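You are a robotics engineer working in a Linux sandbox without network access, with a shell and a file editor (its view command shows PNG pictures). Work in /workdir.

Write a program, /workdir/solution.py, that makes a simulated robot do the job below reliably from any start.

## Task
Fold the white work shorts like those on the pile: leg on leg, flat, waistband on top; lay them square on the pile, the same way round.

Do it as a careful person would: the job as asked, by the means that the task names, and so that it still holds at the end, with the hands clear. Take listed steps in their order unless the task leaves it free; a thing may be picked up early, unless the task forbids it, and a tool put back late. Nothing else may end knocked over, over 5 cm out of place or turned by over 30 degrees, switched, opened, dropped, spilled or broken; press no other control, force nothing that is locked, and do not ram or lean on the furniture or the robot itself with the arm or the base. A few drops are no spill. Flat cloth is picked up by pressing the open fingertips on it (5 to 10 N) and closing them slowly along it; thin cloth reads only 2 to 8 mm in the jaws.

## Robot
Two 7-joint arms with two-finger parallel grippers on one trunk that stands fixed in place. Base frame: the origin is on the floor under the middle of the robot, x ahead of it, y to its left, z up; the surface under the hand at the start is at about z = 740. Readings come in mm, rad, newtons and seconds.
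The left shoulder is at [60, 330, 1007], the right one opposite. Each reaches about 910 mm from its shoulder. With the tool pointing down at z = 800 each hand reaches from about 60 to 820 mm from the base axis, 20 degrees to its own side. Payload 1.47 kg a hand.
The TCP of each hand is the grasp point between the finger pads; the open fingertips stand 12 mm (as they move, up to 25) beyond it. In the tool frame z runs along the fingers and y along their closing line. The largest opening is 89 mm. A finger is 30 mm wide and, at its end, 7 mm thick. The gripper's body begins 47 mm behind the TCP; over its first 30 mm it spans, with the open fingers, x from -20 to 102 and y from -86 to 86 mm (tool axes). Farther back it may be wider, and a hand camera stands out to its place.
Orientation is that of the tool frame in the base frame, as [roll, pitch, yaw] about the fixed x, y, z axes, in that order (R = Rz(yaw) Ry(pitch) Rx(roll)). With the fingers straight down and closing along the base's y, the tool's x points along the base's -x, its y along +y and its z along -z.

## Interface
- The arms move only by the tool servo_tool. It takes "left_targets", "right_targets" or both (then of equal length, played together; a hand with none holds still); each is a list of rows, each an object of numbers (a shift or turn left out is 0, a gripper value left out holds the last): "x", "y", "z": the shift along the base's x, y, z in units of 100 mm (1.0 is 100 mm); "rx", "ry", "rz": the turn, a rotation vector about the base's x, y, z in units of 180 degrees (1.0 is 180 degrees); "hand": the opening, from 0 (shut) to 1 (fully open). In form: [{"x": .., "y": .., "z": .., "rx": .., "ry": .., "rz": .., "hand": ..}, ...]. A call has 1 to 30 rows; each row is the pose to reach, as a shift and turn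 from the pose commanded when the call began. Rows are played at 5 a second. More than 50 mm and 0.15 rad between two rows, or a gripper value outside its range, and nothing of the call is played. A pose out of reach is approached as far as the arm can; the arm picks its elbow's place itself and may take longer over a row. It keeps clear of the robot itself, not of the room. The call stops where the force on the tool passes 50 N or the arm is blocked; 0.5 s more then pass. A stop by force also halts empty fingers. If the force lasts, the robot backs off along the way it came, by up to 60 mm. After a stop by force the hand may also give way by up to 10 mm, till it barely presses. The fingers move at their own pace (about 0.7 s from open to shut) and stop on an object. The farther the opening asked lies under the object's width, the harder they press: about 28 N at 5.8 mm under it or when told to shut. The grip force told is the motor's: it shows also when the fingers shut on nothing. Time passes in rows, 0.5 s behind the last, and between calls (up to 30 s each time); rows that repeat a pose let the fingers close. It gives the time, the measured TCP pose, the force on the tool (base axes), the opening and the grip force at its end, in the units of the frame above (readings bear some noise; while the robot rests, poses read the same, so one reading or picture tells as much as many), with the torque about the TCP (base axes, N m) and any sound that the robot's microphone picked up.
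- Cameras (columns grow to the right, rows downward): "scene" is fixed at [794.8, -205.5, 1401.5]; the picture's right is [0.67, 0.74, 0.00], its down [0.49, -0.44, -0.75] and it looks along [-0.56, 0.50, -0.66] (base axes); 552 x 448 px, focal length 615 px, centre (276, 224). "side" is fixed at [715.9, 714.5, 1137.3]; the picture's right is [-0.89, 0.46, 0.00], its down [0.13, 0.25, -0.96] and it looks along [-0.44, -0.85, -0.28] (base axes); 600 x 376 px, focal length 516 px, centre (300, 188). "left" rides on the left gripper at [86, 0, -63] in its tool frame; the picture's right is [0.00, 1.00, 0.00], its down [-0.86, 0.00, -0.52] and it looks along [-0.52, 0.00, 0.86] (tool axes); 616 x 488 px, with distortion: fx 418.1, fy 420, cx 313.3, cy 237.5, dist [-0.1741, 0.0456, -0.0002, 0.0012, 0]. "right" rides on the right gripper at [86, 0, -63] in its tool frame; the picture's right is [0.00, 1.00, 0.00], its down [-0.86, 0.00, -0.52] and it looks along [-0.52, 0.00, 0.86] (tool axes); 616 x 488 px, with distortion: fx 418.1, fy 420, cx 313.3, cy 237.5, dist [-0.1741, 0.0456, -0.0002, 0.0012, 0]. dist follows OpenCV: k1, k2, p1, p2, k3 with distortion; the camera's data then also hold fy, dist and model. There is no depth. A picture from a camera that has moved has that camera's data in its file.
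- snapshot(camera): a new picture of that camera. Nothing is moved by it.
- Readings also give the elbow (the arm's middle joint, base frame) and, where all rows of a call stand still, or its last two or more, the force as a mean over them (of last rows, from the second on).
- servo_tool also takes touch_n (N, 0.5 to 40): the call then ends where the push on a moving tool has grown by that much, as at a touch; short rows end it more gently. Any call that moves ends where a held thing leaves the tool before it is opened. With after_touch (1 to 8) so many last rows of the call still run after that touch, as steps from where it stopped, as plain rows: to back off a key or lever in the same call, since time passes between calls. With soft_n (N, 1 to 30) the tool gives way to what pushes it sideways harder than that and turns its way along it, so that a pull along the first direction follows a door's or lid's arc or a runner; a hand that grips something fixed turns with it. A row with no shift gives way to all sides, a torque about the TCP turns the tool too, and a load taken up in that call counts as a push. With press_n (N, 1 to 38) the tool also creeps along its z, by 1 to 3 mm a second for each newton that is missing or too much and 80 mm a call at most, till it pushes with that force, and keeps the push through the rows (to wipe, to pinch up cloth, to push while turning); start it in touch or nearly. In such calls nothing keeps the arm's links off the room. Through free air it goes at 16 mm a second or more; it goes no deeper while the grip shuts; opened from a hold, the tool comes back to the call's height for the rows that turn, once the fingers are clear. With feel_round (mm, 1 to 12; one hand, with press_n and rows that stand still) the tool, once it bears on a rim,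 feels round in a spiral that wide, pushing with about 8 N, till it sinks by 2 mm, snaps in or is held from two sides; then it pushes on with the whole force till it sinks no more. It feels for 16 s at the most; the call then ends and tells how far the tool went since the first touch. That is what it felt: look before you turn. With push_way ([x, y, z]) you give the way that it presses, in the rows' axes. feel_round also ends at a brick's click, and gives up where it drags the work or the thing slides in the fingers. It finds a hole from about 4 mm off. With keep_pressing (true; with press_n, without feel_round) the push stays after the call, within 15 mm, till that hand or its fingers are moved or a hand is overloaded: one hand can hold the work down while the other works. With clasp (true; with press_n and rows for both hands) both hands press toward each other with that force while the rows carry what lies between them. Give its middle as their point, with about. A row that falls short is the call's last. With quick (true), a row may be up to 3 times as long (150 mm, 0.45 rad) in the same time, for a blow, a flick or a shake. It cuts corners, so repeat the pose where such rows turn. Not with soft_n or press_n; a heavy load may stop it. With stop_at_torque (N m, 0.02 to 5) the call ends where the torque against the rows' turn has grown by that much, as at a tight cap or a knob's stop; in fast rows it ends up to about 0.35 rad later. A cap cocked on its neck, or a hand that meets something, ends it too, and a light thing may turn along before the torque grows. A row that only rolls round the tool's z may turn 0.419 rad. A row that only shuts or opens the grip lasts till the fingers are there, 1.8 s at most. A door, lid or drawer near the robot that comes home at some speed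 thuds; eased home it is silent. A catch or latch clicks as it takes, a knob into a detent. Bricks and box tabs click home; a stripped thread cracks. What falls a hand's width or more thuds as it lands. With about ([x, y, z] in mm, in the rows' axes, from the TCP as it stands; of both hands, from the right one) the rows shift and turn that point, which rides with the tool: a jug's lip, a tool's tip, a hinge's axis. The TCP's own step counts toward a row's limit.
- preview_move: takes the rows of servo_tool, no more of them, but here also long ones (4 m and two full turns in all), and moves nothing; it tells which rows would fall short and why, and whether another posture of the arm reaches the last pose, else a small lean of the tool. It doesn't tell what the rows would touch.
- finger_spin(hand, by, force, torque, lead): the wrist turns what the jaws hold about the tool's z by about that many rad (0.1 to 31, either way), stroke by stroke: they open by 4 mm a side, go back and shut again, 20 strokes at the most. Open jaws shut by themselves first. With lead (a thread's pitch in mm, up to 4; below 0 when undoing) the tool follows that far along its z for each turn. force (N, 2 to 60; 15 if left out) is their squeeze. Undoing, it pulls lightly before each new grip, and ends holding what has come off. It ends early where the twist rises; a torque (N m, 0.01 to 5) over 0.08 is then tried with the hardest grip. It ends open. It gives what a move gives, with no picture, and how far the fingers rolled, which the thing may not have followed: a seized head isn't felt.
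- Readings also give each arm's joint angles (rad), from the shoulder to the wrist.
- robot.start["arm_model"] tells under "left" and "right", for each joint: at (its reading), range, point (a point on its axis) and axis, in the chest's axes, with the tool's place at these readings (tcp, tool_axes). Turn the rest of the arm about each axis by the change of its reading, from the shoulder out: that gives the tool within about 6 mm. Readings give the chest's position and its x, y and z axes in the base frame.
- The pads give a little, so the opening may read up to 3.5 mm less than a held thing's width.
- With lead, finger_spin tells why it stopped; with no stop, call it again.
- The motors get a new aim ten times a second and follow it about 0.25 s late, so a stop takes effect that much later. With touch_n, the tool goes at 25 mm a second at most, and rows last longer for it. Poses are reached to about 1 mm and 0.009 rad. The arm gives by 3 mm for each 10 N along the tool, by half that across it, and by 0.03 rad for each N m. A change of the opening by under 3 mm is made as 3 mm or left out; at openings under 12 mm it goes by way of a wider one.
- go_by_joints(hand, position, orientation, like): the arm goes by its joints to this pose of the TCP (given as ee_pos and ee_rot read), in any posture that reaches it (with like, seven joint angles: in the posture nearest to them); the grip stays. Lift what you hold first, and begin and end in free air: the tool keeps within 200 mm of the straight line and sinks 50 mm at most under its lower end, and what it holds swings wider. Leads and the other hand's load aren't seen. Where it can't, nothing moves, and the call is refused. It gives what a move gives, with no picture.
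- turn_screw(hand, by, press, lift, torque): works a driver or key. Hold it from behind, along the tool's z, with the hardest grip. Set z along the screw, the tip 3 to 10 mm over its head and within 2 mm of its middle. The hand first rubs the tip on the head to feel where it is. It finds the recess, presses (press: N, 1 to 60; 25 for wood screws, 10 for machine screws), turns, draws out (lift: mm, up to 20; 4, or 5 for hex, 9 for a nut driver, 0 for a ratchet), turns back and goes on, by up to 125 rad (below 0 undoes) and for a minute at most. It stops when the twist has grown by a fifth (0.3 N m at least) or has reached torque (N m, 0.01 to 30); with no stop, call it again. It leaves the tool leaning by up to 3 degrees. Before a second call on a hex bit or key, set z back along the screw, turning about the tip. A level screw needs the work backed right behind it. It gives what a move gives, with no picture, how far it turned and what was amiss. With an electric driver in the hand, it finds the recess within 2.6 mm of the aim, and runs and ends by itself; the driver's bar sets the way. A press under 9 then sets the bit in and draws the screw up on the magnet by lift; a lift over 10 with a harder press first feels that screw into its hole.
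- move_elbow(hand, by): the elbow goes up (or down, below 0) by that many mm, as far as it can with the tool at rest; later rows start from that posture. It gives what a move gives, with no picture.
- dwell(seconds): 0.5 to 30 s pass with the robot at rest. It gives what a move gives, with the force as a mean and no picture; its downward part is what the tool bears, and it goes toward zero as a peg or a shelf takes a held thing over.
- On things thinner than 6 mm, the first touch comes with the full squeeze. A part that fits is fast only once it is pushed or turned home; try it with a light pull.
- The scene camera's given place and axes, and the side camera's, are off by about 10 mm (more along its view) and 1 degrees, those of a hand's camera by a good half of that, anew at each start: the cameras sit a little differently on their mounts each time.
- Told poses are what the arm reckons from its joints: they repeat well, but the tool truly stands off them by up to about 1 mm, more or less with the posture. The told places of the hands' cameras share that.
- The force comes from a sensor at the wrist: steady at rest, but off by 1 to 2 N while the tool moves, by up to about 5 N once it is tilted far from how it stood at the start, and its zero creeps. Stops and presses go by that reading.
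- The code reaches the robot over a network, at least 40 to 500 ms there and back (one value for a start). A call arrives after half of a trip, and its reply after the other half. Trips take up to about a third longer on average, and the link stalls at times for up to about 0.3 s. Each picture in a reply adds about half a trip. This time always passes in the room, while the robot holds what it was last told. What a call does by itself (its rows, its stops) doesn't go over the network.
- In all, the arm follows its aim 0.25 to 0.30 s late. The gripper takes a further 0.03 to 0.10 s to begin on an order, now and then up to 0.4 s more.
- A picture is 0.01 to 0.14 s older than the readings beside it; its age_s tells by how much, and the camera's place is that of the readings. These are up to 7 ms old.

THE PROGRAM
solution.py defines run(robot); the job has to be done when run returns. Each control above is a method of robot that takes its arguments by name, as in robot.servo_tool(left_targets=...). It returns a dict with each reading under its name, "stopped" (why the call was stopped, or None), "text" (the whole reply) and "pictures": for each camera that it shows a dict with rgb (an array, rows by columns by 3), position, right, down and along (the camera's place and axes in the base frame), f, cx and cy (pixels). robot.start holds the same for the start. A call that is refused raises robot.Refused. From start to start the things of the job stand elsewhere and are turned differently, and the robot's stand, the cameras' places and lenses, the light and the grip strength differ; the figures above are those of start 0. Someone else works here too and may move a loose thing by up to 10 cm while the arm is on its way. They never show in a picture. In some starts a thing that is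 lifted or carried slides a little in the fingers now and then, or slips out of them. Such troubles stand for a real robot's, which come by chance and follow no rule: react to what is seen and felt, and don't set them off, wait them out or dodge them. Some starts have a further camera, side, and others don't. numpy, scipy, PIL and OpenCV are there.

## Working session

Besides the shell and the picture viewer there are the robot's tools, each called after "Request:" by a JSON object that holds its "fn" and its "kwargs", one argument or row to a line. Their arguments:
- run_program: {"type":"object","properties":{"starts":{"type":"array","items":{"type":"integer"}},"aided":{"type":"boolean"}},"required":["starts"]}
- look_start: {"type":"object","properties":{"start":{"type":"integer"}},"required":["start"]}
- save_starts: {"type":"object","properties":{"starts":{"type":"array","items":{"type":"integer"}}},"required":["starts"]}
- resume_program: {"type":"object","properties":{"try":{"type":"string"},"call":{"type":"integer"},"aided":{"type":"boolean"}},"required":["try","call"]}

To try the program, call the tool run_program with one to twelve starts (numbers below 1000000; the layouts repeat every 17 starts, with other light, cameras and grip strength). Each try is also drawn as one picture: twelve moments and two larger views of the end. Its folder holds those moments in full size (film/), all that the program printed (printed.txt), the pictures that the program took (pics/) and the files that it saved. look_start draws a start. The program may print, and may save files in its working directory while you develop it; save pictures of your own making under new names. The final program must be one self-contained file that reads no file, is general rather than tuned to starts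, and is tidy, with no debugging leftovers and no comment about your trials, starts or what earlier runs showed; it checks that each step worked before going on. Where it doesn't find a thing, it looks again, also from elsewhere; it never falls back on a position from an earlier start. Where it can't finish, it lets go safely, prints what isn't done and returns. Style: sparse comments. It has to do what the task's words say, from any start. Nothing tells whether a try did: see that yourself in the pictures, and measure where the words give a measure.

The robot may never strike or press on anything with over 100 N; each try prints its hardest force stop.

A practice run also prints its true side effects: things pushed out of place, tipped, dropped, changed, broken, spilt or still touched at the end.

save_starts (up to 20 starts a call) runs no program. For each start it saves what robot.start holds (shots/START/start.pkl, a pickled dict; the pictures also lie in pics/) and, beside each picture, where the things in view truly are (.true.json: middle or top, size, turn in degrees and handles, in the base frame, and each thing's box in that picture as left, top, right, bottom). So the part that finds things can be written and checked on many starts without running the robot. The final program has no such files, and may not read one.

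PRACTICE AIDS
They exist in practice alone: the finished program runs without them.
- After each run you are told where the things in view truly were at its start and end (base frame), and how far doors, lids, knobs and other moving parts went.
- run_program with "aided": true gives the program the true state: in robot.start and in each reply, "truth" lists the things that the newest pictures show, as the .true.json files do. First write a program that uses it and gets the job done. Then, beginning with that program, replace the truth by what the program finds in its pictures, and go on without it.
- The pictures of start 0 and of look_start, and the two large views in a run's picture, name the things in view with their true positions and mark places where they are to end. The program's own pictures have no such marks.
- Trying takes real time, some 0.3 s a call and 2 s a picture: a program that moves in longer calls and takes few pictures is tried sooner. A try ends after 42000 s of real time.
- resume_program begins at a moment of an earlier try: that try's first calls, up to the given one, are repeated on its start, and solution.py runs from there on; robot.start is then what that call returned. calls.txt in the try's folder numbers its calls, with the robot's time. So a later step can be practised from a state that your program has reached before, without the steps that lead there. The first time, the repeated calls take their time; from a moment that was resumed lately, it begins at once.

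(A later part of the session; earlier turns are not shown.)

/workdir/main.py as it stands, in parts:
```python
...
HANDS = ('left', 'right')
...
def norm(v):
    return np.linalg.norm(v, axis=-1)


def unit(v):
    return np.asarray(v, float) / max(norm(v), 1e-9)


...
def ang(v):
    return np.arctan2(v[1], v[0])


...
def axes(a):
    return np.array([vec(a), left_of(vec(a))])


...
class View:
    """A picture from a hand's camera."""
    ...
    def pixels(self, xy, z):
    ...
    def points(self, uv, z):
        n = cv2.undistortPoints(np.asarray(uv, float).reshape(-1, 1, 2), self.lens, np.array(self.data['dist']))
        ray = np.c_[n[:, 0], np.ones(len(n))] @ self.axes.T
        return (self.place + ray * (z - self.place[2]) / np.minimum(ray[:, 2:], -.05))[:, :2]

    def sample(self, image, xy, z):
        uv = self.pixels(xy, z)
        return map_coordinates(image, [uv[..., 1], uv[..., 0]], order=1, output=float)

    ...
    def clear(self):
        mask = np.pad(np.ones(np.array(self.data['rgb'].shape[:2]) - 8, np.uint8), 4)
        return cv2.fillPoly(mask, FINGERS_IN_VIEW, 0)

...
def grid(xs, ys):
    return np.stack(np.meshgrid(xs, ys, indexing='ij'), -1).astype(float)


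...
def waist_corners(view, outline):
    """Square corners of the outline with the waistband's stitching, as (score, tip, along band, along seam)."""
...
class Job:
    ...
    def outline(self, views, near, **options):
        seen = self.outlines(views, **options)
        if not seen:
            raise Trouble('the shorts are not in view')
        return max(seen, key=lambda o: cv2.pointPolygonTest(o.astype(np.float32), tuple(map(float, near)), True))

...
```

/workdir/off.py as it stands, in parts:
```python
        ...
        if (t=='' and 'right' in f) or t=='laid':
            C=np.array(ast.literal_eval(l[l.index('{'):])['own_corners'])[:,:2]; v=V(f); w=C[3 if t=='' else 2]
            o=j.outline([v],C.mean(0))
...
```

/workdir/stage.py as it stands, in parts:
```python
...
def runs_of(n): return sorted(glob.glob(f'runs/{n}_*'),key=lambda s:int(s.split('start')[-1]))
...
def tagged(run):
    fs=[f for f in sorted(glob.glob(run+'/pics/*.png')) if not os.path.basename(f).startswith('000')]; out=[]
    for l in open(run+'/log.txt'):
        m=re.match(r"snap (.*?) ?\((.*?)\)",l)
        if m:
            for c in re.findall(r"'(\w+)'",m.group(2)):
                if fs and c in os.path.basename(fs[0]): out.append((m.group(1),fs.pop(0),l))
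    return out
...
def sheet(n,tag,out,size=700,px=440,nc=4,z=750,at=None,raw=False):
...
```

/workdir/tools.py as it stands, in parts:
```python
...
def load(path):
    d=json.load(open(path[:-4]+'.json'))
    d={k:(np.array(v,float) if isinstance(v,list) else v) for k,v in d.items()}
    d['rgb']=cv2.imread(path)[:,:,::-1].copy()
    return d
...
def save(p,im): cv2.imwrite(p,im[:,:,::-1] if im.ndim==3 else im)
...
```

View /workdir/pics/s2.png

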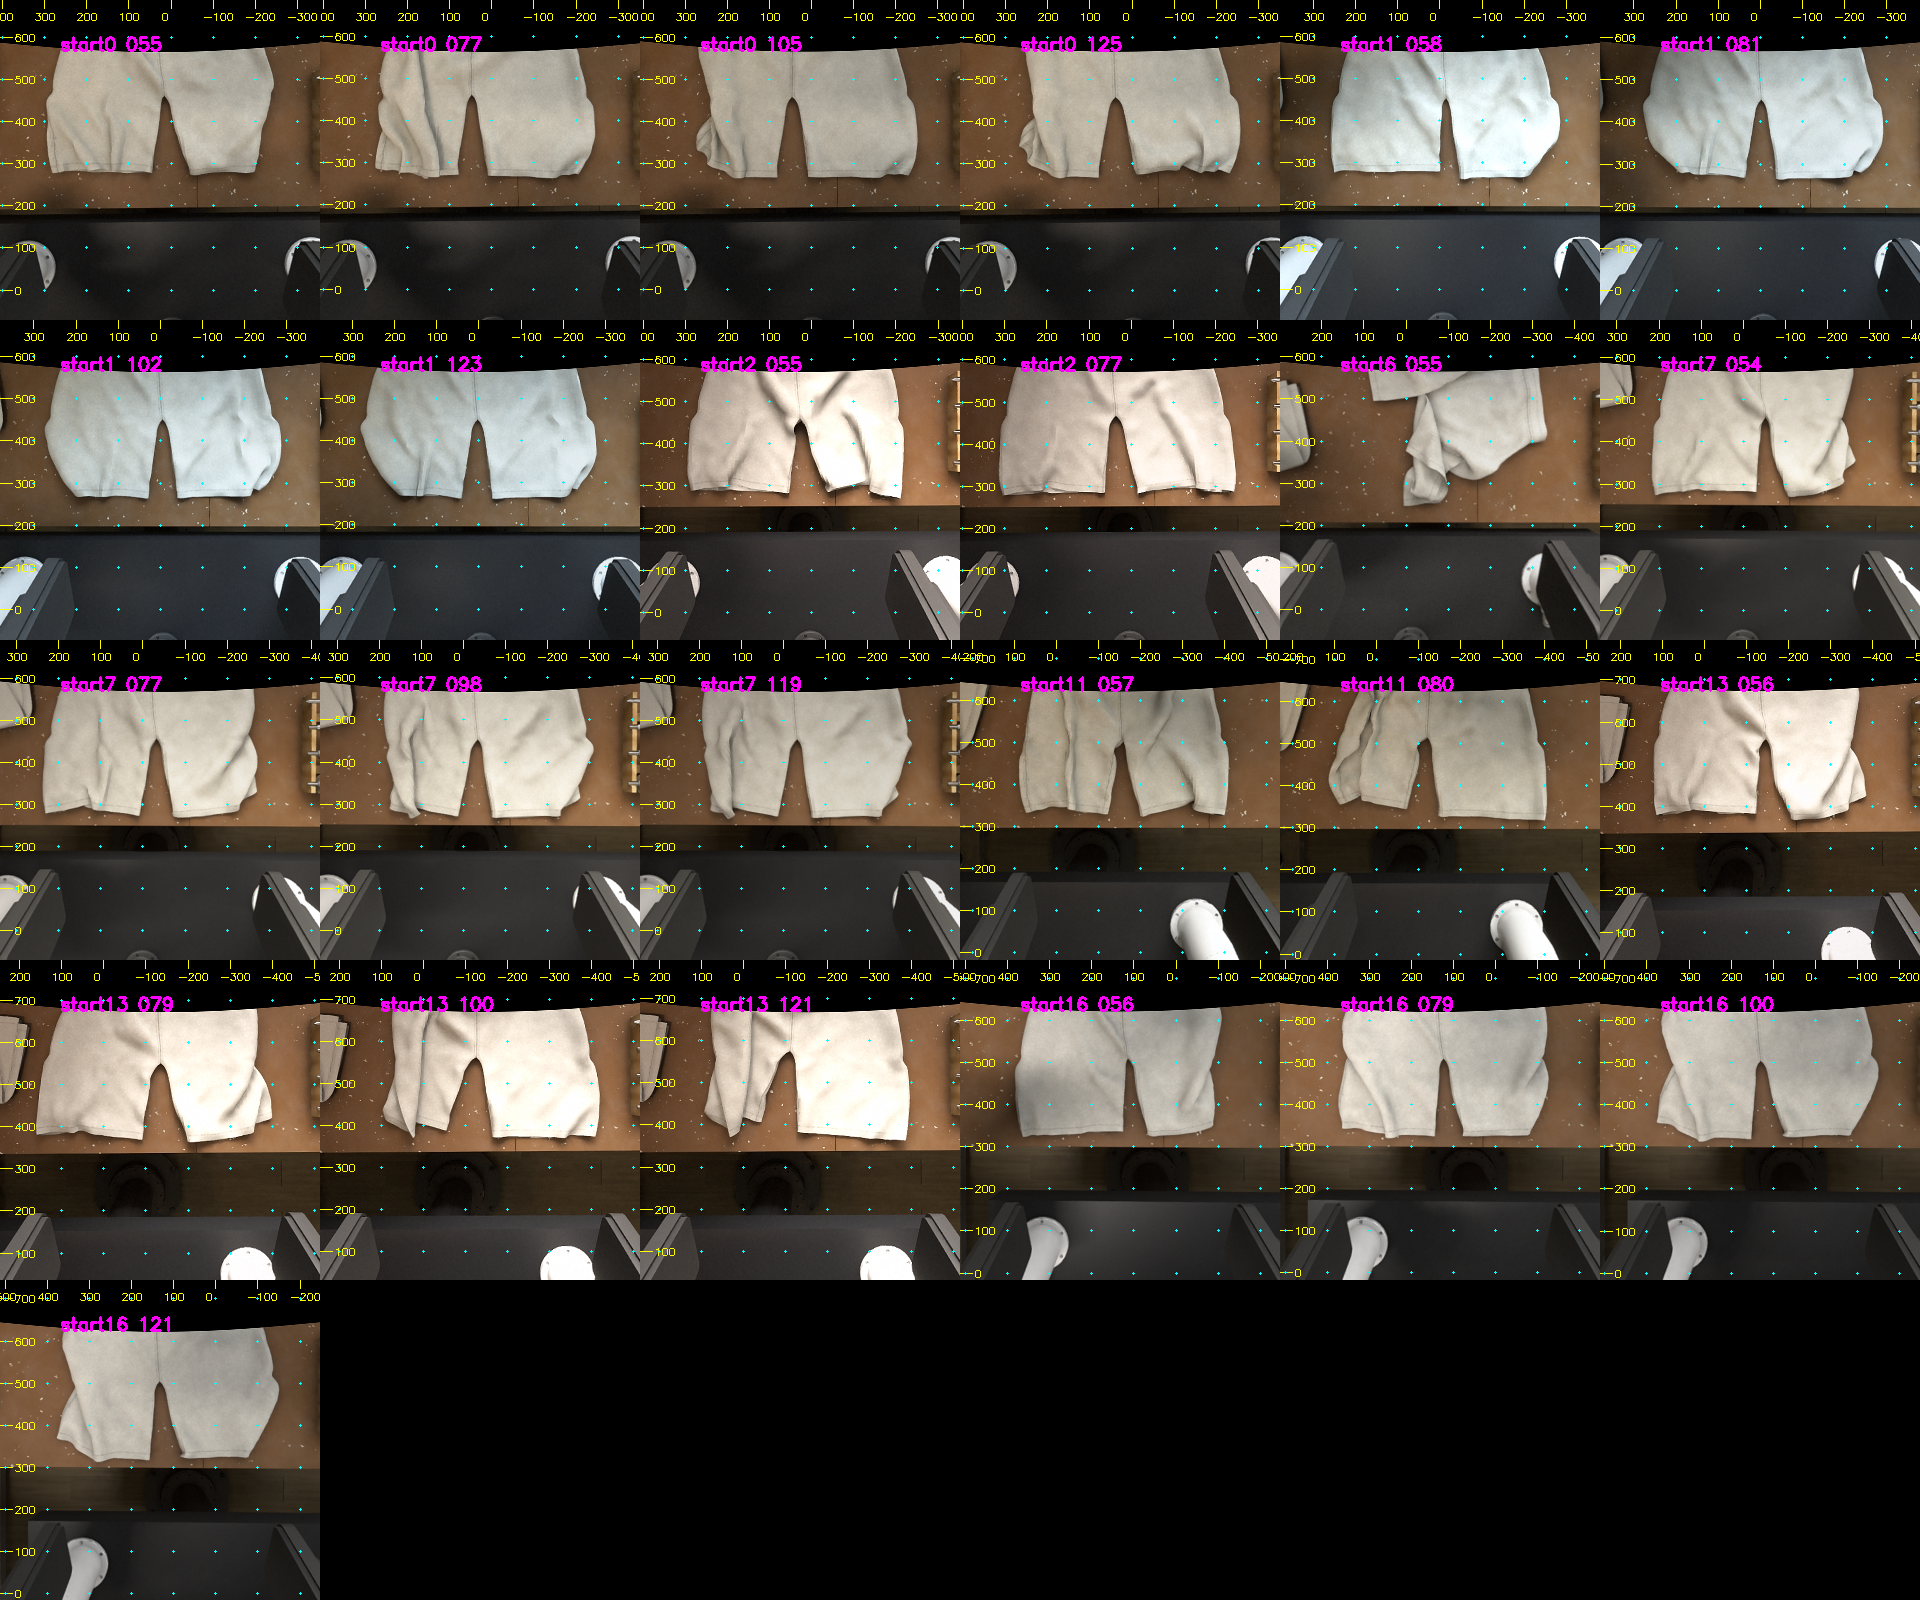

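View /workdir/pics/s1.png

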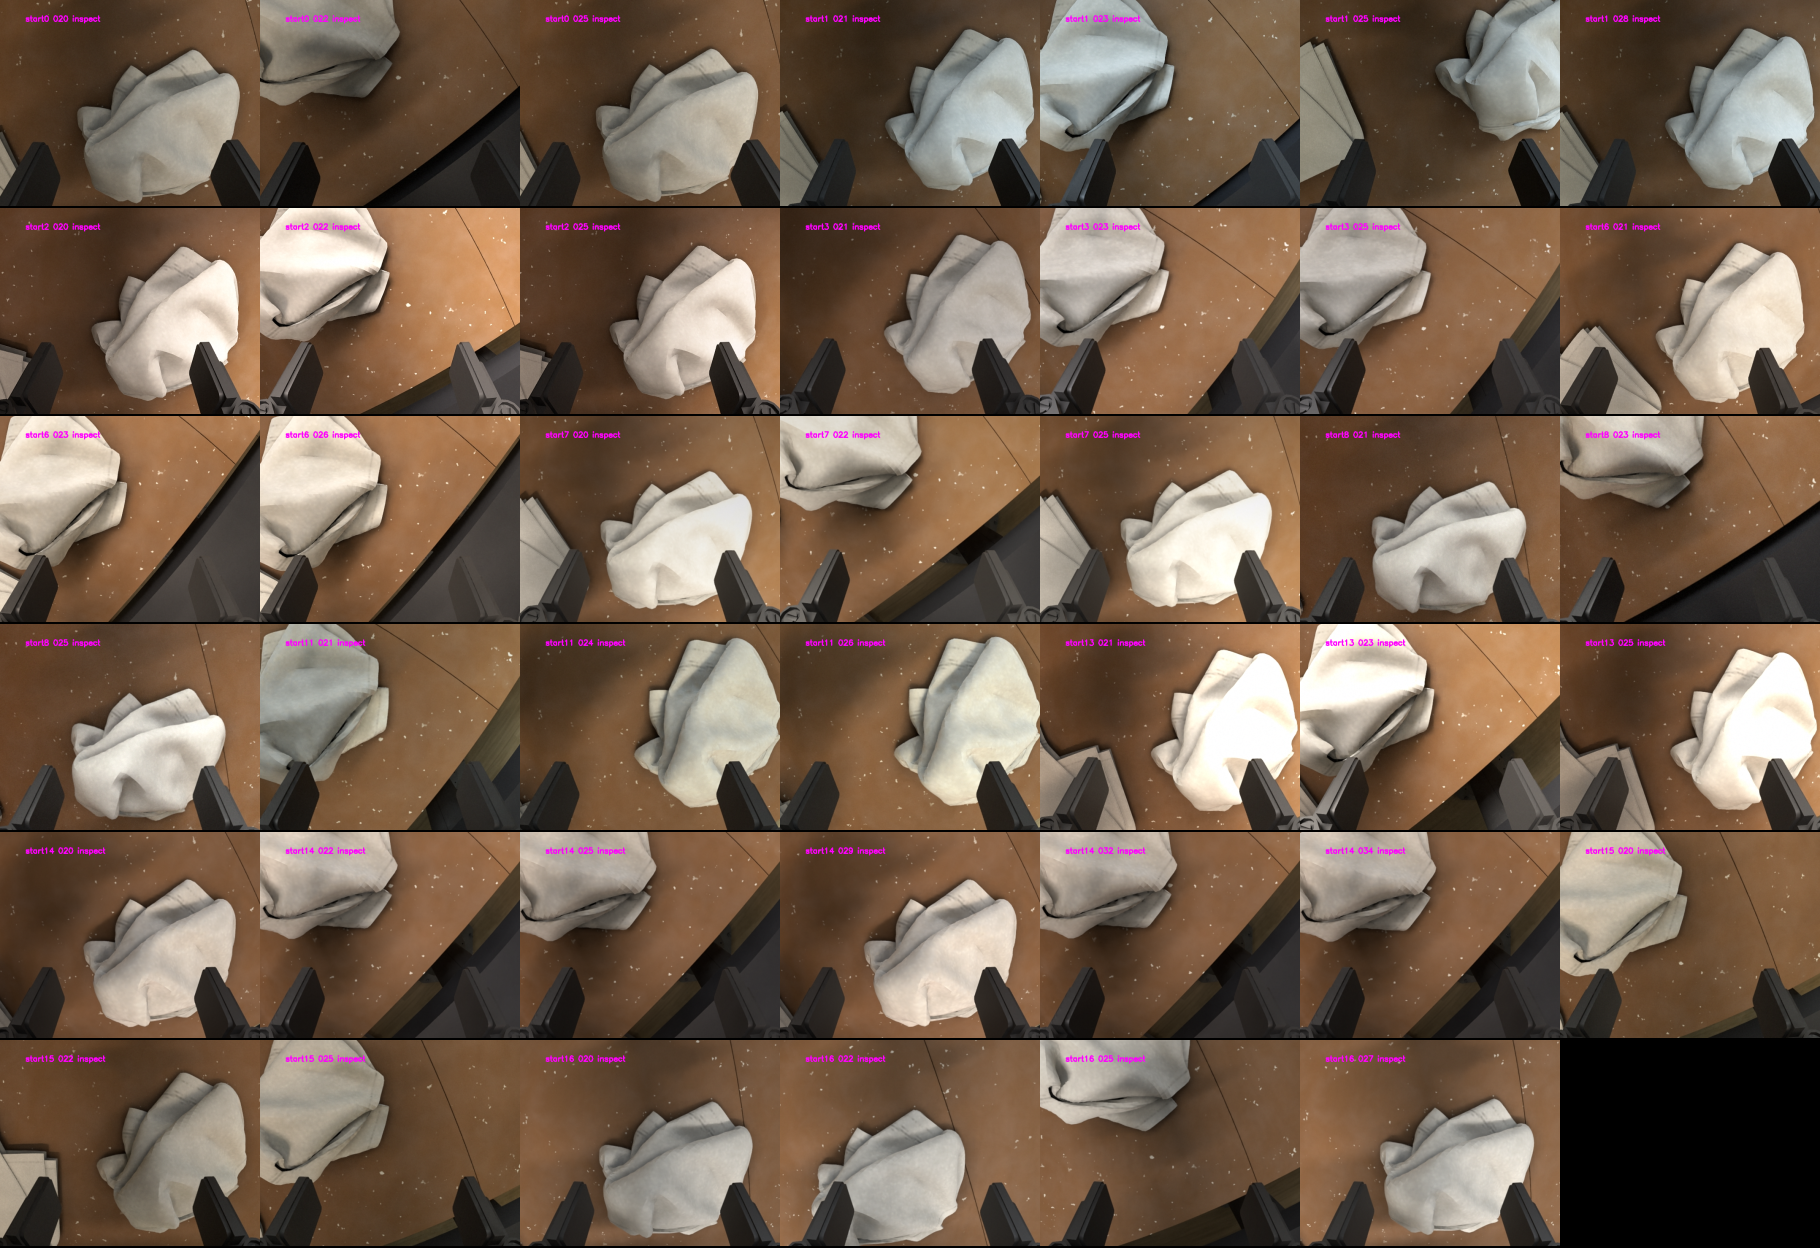

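View /workdir/pics/s3.png

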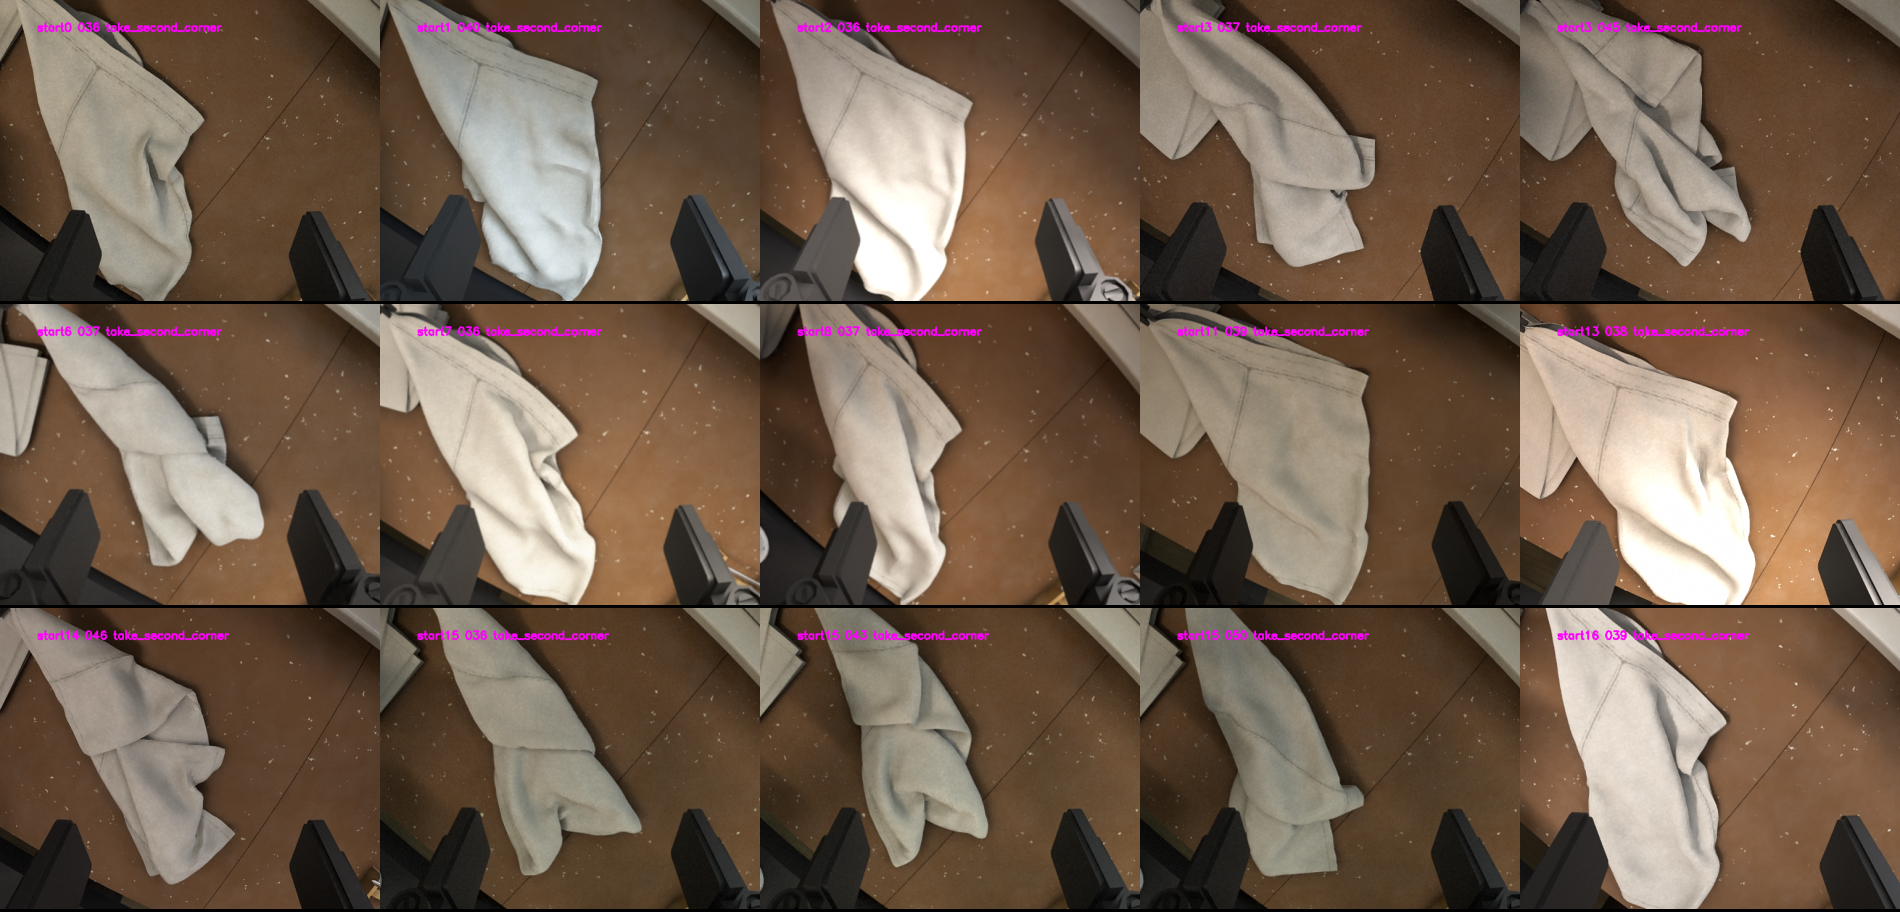

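```bash
cd /workdir && sed -n 1,110p b3.py; python -c "
from stage import *
sheet('007','flat','pics/s1.png',size=800,px=400)"
```

```text
START = {0: 493.8, 1: 400.4, 2: 434.3, 3: 385.5, 4: 459.7, 5: 423.3, 6: 415.6, 7: 431.2, 8: 386.4, 9: 418.8, 10: 428.4, 11: 384.7, 12: 395.2, 13: 419.0, 14: 434.0, 15: 399.7, 16: 423.8}
LAY = {0: (190, 60), 1: (190, 40), 2: (240, 80), 3: (240, -130), 4: (190, 20), 5: (240, -30), 7: (240, 0), 8: (190, 120), 9: (190, 20), 10: (240, 50), 12: (190, 50), 15: (240, 120)}
def run(robot):
    b = Bot(robot)
    k = min(START, key=lambda k: abs(START[k] - robot.start['left_ee_pos'][0]))
    i = list(LAY).index(k); x0, yc = LAY[k]
    b.truth = shorts(robot.start); C = b.C(); c = np.array(b.truth['centre'])
    pile = max((t for t in robot.start['truth'] if t['name'].startswith('folded')), key=lambda t: t['centre'][2])
    pc = np.array(pile['centre'][:2]); f = vec(np.radians(pile['yaw'] + 90)); l = left_of(f)
    b.home()
    b.fast({'left': b.eye('left', pc, 450), 'right': b.eye('right', c[:2], 420)}); b.snap('left', 'right')
    d = unit((C[3] - c)[:2])
    b.fast({'right': b.park('right')})
    b.pinch({'left': b.jaw('left', C[3][:2] + d * 3, d, 900)})
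    yaw0 = b.at('left')[3] + wrap(np.pi / 2 - ang(d))
    t = b.tip('left'); xl = x0 + 230; yl = yc - 30
    yaw = [-1.2, -1.6][i % 2]
    H = lambda x, y, z, yaw, lean=(0, 0): {'left': hold('left', [x, y], z, yaw, lean, 622)}
    for n in range(3):
        if n == 0:
            b.move(H(t[0], t[1], 870, b.at('left')[3]), H(xl, yl - 170, 1395, yaw), tag='lift')
            ways = [H(xl, yl + 130, 1130, yaw)] + ([H(xl + 150, yl + 200, 1090, yaw), H(xl + 100, yl + 330, 950, yaw, (0, -.25))] if i % 3 else []) + [H(xl, yl + 430, 860, yaw, (0, -.5))]
        else:
            yaw += .5
            ways = [H(xl, yl + 200, 1150, yaw), H(xl + 170, yl + 200, 1110, yaw), H(xl + 120, yl + 330, 950, yaw, (0, -.25)), H(xl, yl + 430, 860, yaw, (0, -.5))]
        b.move(*ways, tag='lay')
        im = b.look('right', [xl + 40, yl + 70], 420, 'laid', rest=False)
        C = b.C(); d = unit((C[4] - C[2])[:2]); e = unit((C[1] - C[2])[:2]); e = unit(e - d * (e @ d))
        m = cloth_mask(im, x0); uv = project(im, C[2] + np.c_[[45 * vec(a) for a in np.linspace(0, 6.2, 36)], np.zeros(36)]).astype(int)
        free = 1 - m[np.clip(uv[:, 1], 0, 487), np.clip(uv[:, 0], 0, 615)].mean(); print('free', n, free)
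        if free > .42: break
        if n < 2: b.fast({'right': b.park('right')})
    if free > .42: b.pinch({'right': b.jaw('right', C[2][:2] + d * 4 + e * 8, d)})
    else: b.pinch({'right': b.jaw('right', C[2][:2] + d * 18 + e * 10, d)}, w0=.36, zgo=795, force=5)
    yaws = {'left': yaw0, 'right': b.at('right')[3] + wrap(np.pi / 2 - ang(d))}
    xb = min(x0 + 485, 60 + np.sqrt(850 ** 2 - (330 - yc + 165) ** 2) + 15) if yc > -60 else x0 + 485
    for n in range(2):
        def both(x, z, half, lean): return {h: hold(h, [x, yc + sg * half], z, yaws[h], (lean, 0), 622) for h, sg in (('left', 1), ('right', -1))}
        T = {h: b.tip(h) for h in HANDS}; mid = (T['left'] + T['right'])[:2] / 2
        b.move({h: hold(h, T[h][:2] + unit(mid - T[h][:2]) * 15 - [20, 0], 880, b.at(h)[3]) for h in HANDS}, both(x0 + 60, 1235, 148, .2), tag='up')
        b.move(both(x0 + 60, 1235, 190, .2), step=5, touch_n=5, tag='stretch')
        half = (b.tip('left')[1] - b.tip('right')[1]) / 2 - 3
        b.move(both(xb - 490, 1215, half, .1), both(xb - 240, 955, half, 0), both(xb - 15, 762, half, 0), tag='layflat')
        b.release({'left': (.5, .8), 'right': (.5, -.8)})
        h = 'left' if yc > -60 else 'right'
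        im = b.look(h, [xb - 300, yc], 610, 'flat', yaw=0)
        O = outline(im, x0, [xb - 150, yc])
        C = b.C(); u = unit((C[3] - C[2])[:2]); v = -left_of(u)
        A, B = extreme(O, C[3], u + v), extreme(O, C[2], v - u)
        if b.truth['lies_open'] > .76 or n: break
        b.pinch({'left': b.jaw('left', A - u * 2 - v * 14, u), 'right': b.jaw('right', B + u * 2 - v * 14, u)})
        yaws = {h: b.at(h)[3] + wrap(np.pi / 2 - ang(u)) for h in HANDS}
    if b.truth['lies_open'] < .7: return
    H1 = extreme(O, C[1], -u - v); print('corners', A, B, H1)
    # the waist corner
    b.pinch({h: b.jaw(h, A - u * 2 - v * 14, u)})
    s = b.at(h); p = b.tip(h)[:2]; q = B + u * 16 - v * 14; r = np.linalg.norm(p - q) / 2
    b.move(*[{h: hold(h, (p + q) / 2 + (p - q) / 2 * np.cos(t) - v * 20 * np.sin(t), 762 + (r - 35) * np.sin(t), s[3])} for t in np.linspace(0, np.pi, 7)[1:]], tag='fold')
    b.release({h: -u})
    im = b.look(h, [xb - 330, yc - 30], 560, 'band folded', yaw=0)
    O = outline(im, x0, [xb - 150, yc - 100]); C = b.C()
    near = O[np.linalg.norm(O - C[0][:2], axis=1) < 60]
    d = unit(C[0][:2] - near.mean(0)) if len(near) else u
    p = extreme(O, C[0], d); d = unit(p - near.mean(0)) if len(near) else u
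    e = unit(-u - v); print('hem', p, d)
    b.pinch({h: b.jaw(h, p - d * 8, d)})
    s = b.at(h); p = b.tip(h)[:2]; q = H1 - e * 22 - u * [0, 15][i % 2]; turn = wrap(ang(e) - ang(-d))
    b.move(*[{h: hold(h, p + (q - p) * (1 - np.cos(t)) / 2, 766 + 165 * np.sin(t), s[3] + turn * t / np.pi)} for t in np.linspace(0, np.pi, 7)[1:]], tag='hem')
    b.release({h: e * .6})
    im = b.look(h, [xb - 330, yc - 130], 520, 'half', yaw=0)
    O = outline(im, x0, [xb - 150, yc - 100])
    # the cross fold
    top = np.percentile((O @ v)[np.abs((O - B) @ u - 100) < 60], 85)
    band = O[np.abs(O @ v - (top - 262)) < 12]
    K, S = band[np.argmax(band @ u)], band[np.argmin(band @ u)]
    K, S = K + v * (top - 262 - K @ v), S + v * (top - 262 - S @ v); print('rail', K, S, np.linalg.norm(K - S))
    across = i // 2 % 2
    b.together = i % 4 == 0
    P = {'left': b.jaw('left', K - u * 16, v, prefer=1), 'right': b.jaw('right', S + u * 6, u) if across else b.jaw('right', S + u * 18, v, prefer=1)}
    try: b.pinch(P, w0=.75)
    except robot.Refused as ex:
        print('refused', ex); b.together = False; b.pinch(P, w0=.75)
    T = {h: b.tip(h)[:2] for h in HANDS}; Y = {h: b.at(h)[3] - ang(v) for h in HANDS}; gap = np.linalg.norm(T['left'] - T['right'])
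    def rail(Kp, psi, z, gap, lean=0):
        g = vec(psi); w = left_of(g)
        return {'left': hold('left', Kp, z, Y['left'] + psi, lean * g), 'right': hold('right', Kp - w * gap, z, Y['right'] + psi, lean * g, 640)}
    b.move(rail(T['left'], ang(v), 850, gap), rail(T['left'] + v * 40, ang(v), 1085, gap), tag='railup')
    b.move(rail(T['left'] + v * 40 + u * 45, ang(v), 1085, gap + 45), step=4, touch_n=3.5, tag='railstretch') if i % 3 else None
    gap = np.linalg.norm((b.tip('left') - b.tip('right'))[:2]) - (3 if i % 3 else 0); print('gap', gap)
    b.snap('scene', 'side')
    K = pc - 131 * f + 143 * l; psi = ang(f); side = vec(min(psi, 0) + np.pi / 2)
    def short(s, lim):
        for off in np.arange(0, 400, 5.):
            if np.linalg.norm(K + s * f - gap * l - off * side - SHOULDER['right']) < lim: return off
        return off
    path = [(290, 1070, 925), (275, 1035, 925), (190, 945, 915), (100, 860, 900), (25, 800, 885), (0, 792, 880)]
    offs = [short(s, lim) for s, z, lim in path]; print('offs', offs)
    mode = i % 3
    use = offs if mode == 0 else [max(offs)] * len(path)
    ways = [rail(K + s * f - o * side, psi, z, gap, .5 * (1 - s / 290)) for (s, z, lim), o in zip(path, use)]
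    b.move(ways[0], tag='above'); b.snap('scene', 'side')
    b.move(*ways[1:], tag='onto'); b.snap('scene', 'side')
    if mode == 1: b.move(rail(K - offs[-1] * side, psi, 797, gap, .5), step=25, tag='sideways')
    b.release({h: -f for h in HANDS}, .4)
    left = use[-1] if mode != 1 else offs[-1]
    im = b.look('left', pc - side * left / 2 - f * 30, 480, 'laid on pile')
    if left > 20:
        p = K + 15 * l - 8 * f - left * side + f * 95
        b.pinch({'left': b.jaw('left', p - l * 6, l, 900)}, w0=.8, zgo=818)
        s = b.at('left'); p = b.tip('left')[:2]
```

View /workdir/pics/s1.png

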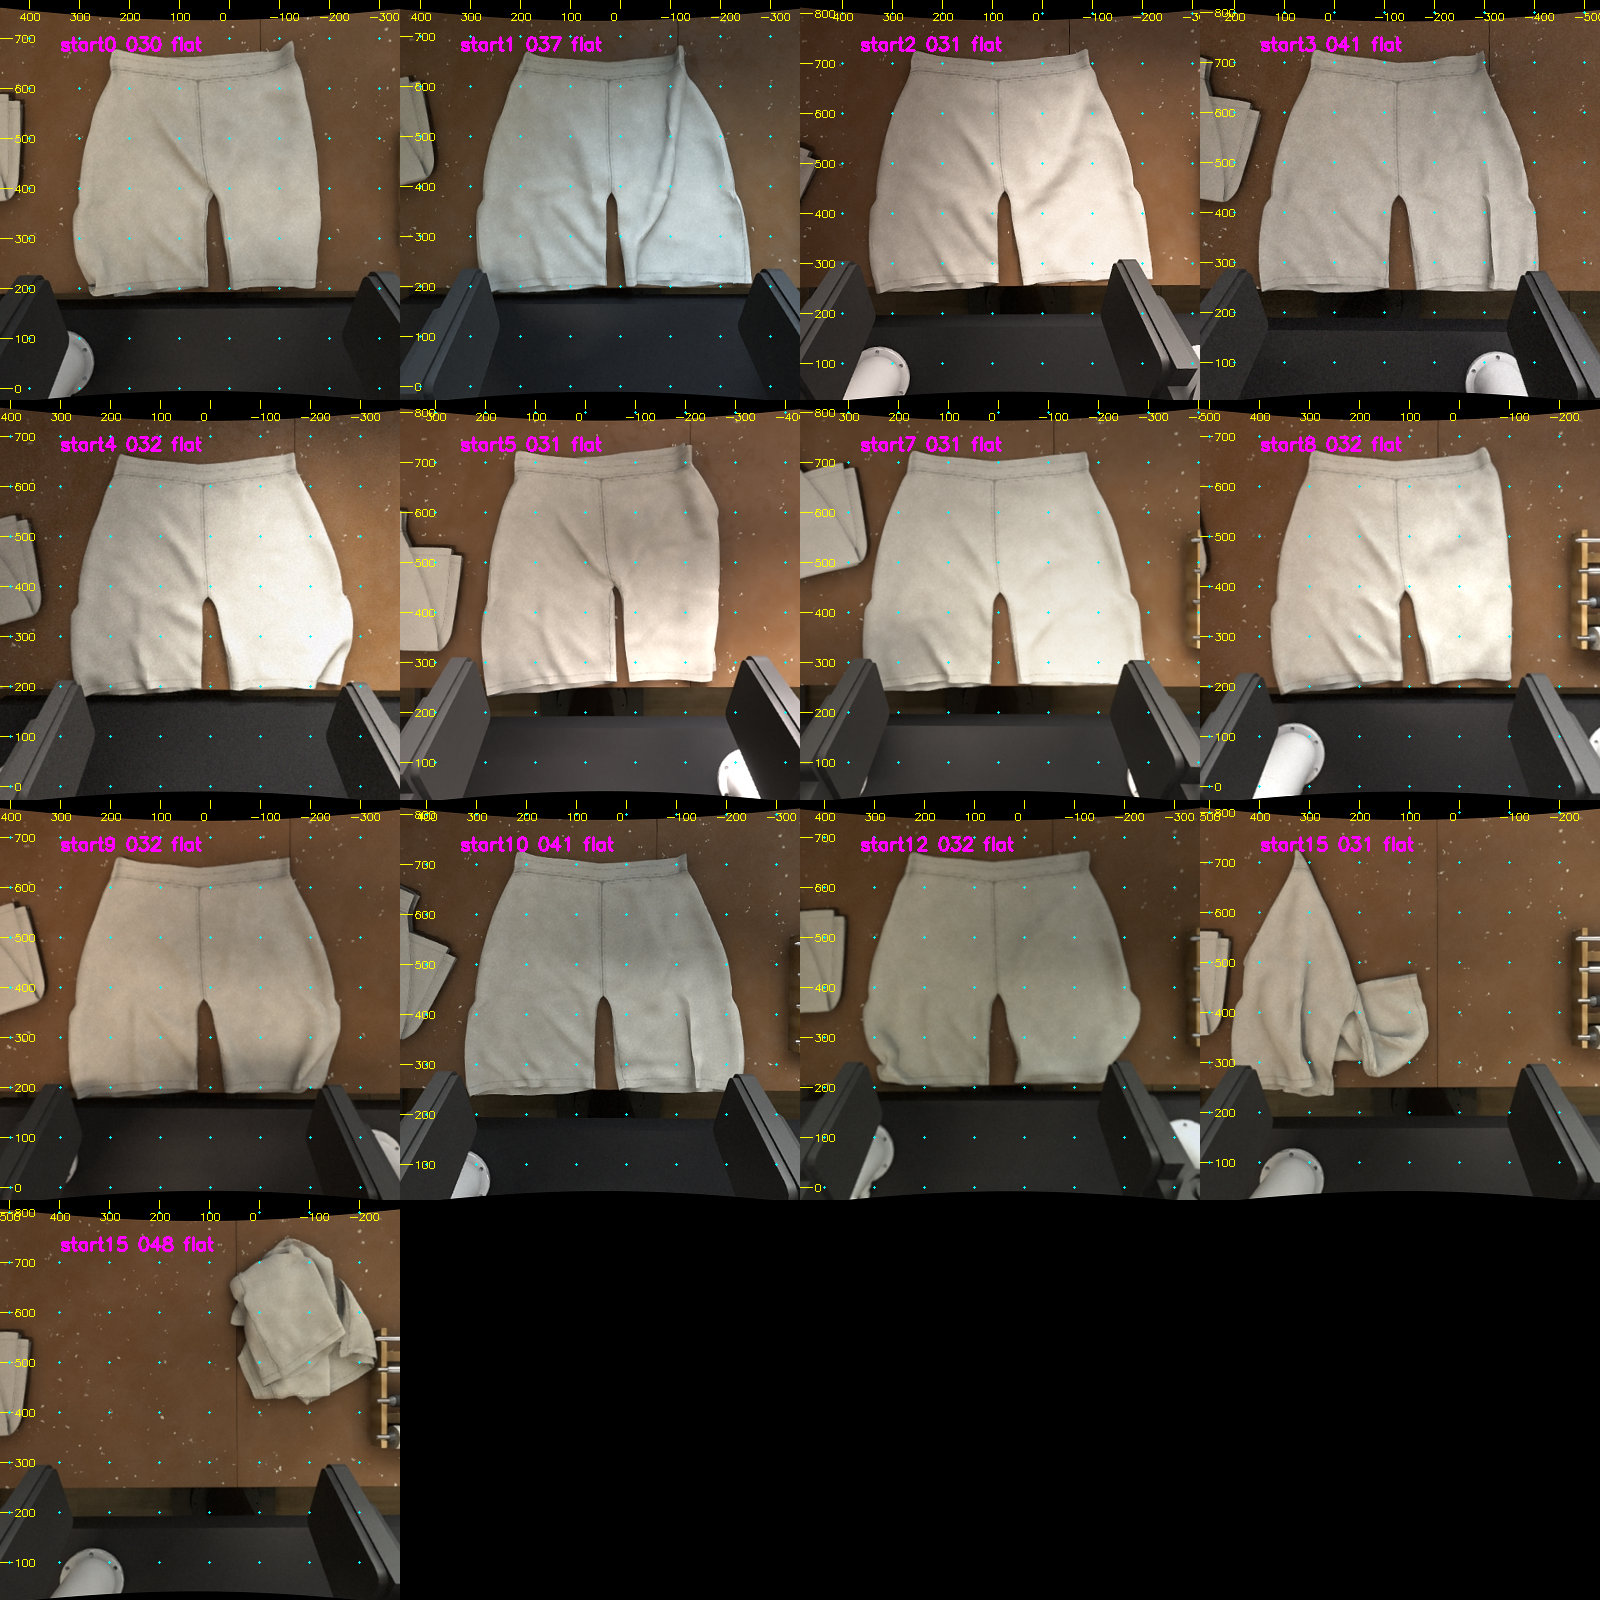

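```bash
cd /workdir && which gcc g++ cc clang tcc rustc go; python -c "import numba" ; nproc; free -g | head -2; pip list 2>/dev/null | head -40; ls runs/008_start0/film
```

```text
2
               total        used        free      shared  buff/cache   available
Mem:               3           0           3           0           0           3
00_0s.png
01_13s.png
02_32s.png
03_48s.png
04_59s.png
05_78s.png
06_92s.png
07_111s.png
08_125s.png
09_143s.png
10_174s.png
11_184s.pngwhich: no gcc in (/usr/local/sbin:/usr/local/bin:/usr/sbin:/usr/bin:/sbin:/bin)
which: no g++ in (/usr/local/sbin:/usr/local/bin:/usr/sbin:/usr/bin:/sbin:/bin)
which: no cc in (/usr/local/sbin:/usr/local/bin:/usr/sbin:/usr/bin:/sbin:/bin)
which: no clang in (/usr/local/sbin:/usr/local/bin:/usr/sbin:/usr/bin:/sbin:/bin)
which: no tcc in (/usr/local/sbin:/usr/local/bin:/usr/sbin:/usr/bin:/sbin:/bin)
which: no rustc in (/usr/local/sbin:/usr/local/bin:/usr/sbin:/usr/bin:/sbin:/bin)
which: no go in (/usr/local/sbin:/usr/local/bin:/usr/sbin:/usr/bin:/sbin:/bin)
Traceback (most recent call last):
  File "<string>", line 1, in <module>
    import numba
ModuleNotFoundError: No module named 'numba'
```

View /workdir/runs/008_start0/film.png

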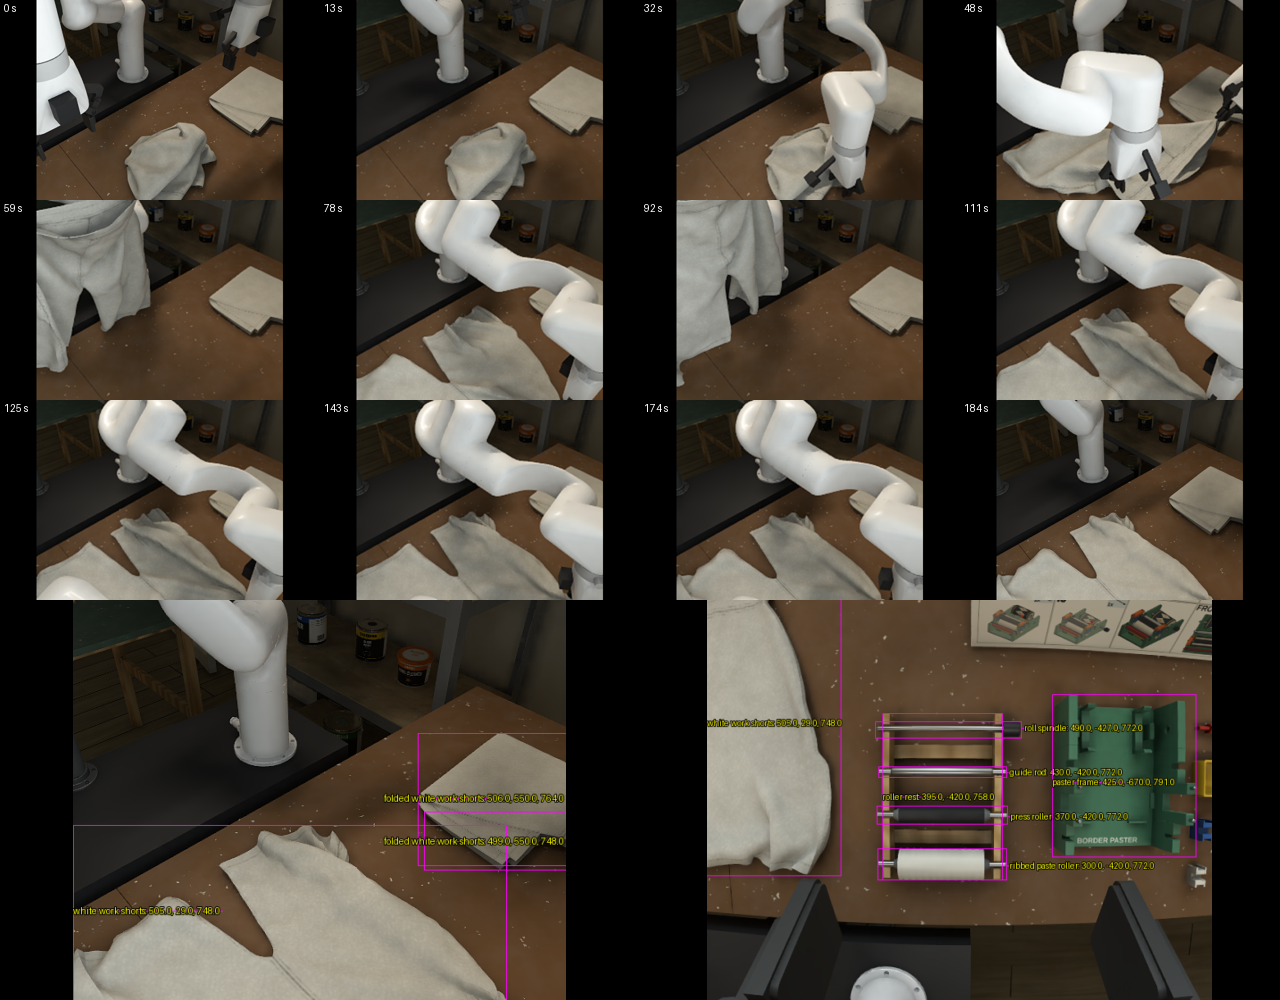

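```bash
cd /workdir && cat > ld.py <<'EOF'
import re, ast, json, numpy as np, cv2, stage, tools
from main import *
class Run:
    def __init__(s,r):
        s.r=r; s.k=int(r.split('start')[-1]); s.log=open(r+'/log.txt').read(); s.T=stage.tagged(r)
        m=[np.array(ast.literal_eval(x)) for x in re.findall(r'= mount_error (.*)',s.log)]
        s.mount=dict(zip(HANDS,m)); s.job=j=Job.__new__(Job)
        j.edge=float(re.findall(r'= table_edge (.*)',s.log)[1]); j.pile=np.array(ast.literal_eval(re.findall(r'= find_pile (.*)',s.log)[2])[0])
        s.var=' '.join(re.findall(r'variant (.*)',s.log))
    def views(s,tags):
        out=[]
        for t,f,l in s.T:
            if t in tags.split('|'):
                v=View(tools.load(f),s.mount['left' if 'left' in f else 'right']); v.file=f; v.truth=ast.literal_eval(l[l.index('{'):]); v.tag=t; out.append(v)
        return out
def runs(n): return [Run(r) for r in stage.runs_of(n)]
def patch(views,origin,ax,xs,ys,z=748,norm_=True):
    P=origin+grid(xs,ys)@np.array(ax); out=np.zeros(P.shape[:2]+(3,),np.uint8); best=np.full(P.shape[:2],1e9)
    for v in views:
        uv=v.pixels(P,z).astype(np.float32); im=cv2.remap(v.data['rgb'],uv[...,0],uv[...,1],cv2.INTER_CUBIC)
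        if norm_: im=np.clip(im*(225/np.percentile(v.data['rgb'],99)),0,255).astype(np.uint8)
        c=np.hypot(uv[...,0]-308,uv[...,1]-200)+1e4*(v.sample(v.clear(),P,z)<.5); k=c<best; out[k]=im[k]; best=np.minimum(best,c)
    return out
def label(im,t): cv2.putText(im,t,(4,14),0,.45,(255,0,255),1); return im
EOF
python - <<'EOF'
import sys; sys.path.insert(0,'/workdir')
from ld import *
ims=[]
for R in runs('008'):
    seen=[]
    for v in R.views('inspect|take_second_corner'):
        C=np.array(v.truth['own_corners']); o=R.job.outline([v],C[:,:2].mean(0)); cs=waist_corners(v,o)
        c0=v.points([[313,160]],748)[0]
        tgt=c0 if v.tag=='inspect' else C[2,:2]
        cs=[c for c in cs if norm(c[1]-tgt)<30]
        if not cs or any(norm(cs[0][1]-t)<10 for t in seen): continue
        seen.append(cs[0][1]); b=unit(cs[0][2]+cs[0][3]); ax=axes(ang(b)-np.pi/4)
        ims.append(label(patch([v],cs[0][1],ax,np.arange(-12,84,.4),np.arange(-12,84,.4)),f'{R.k} {v.tag[:4]} {norm(C[:,:2]-cs[0][1]).argmin()} {cs[0][0]:.2f}'))
tools.save('pics/s1.png',tools.grid(ims,8))
EOF
```

```text
(no output)
```

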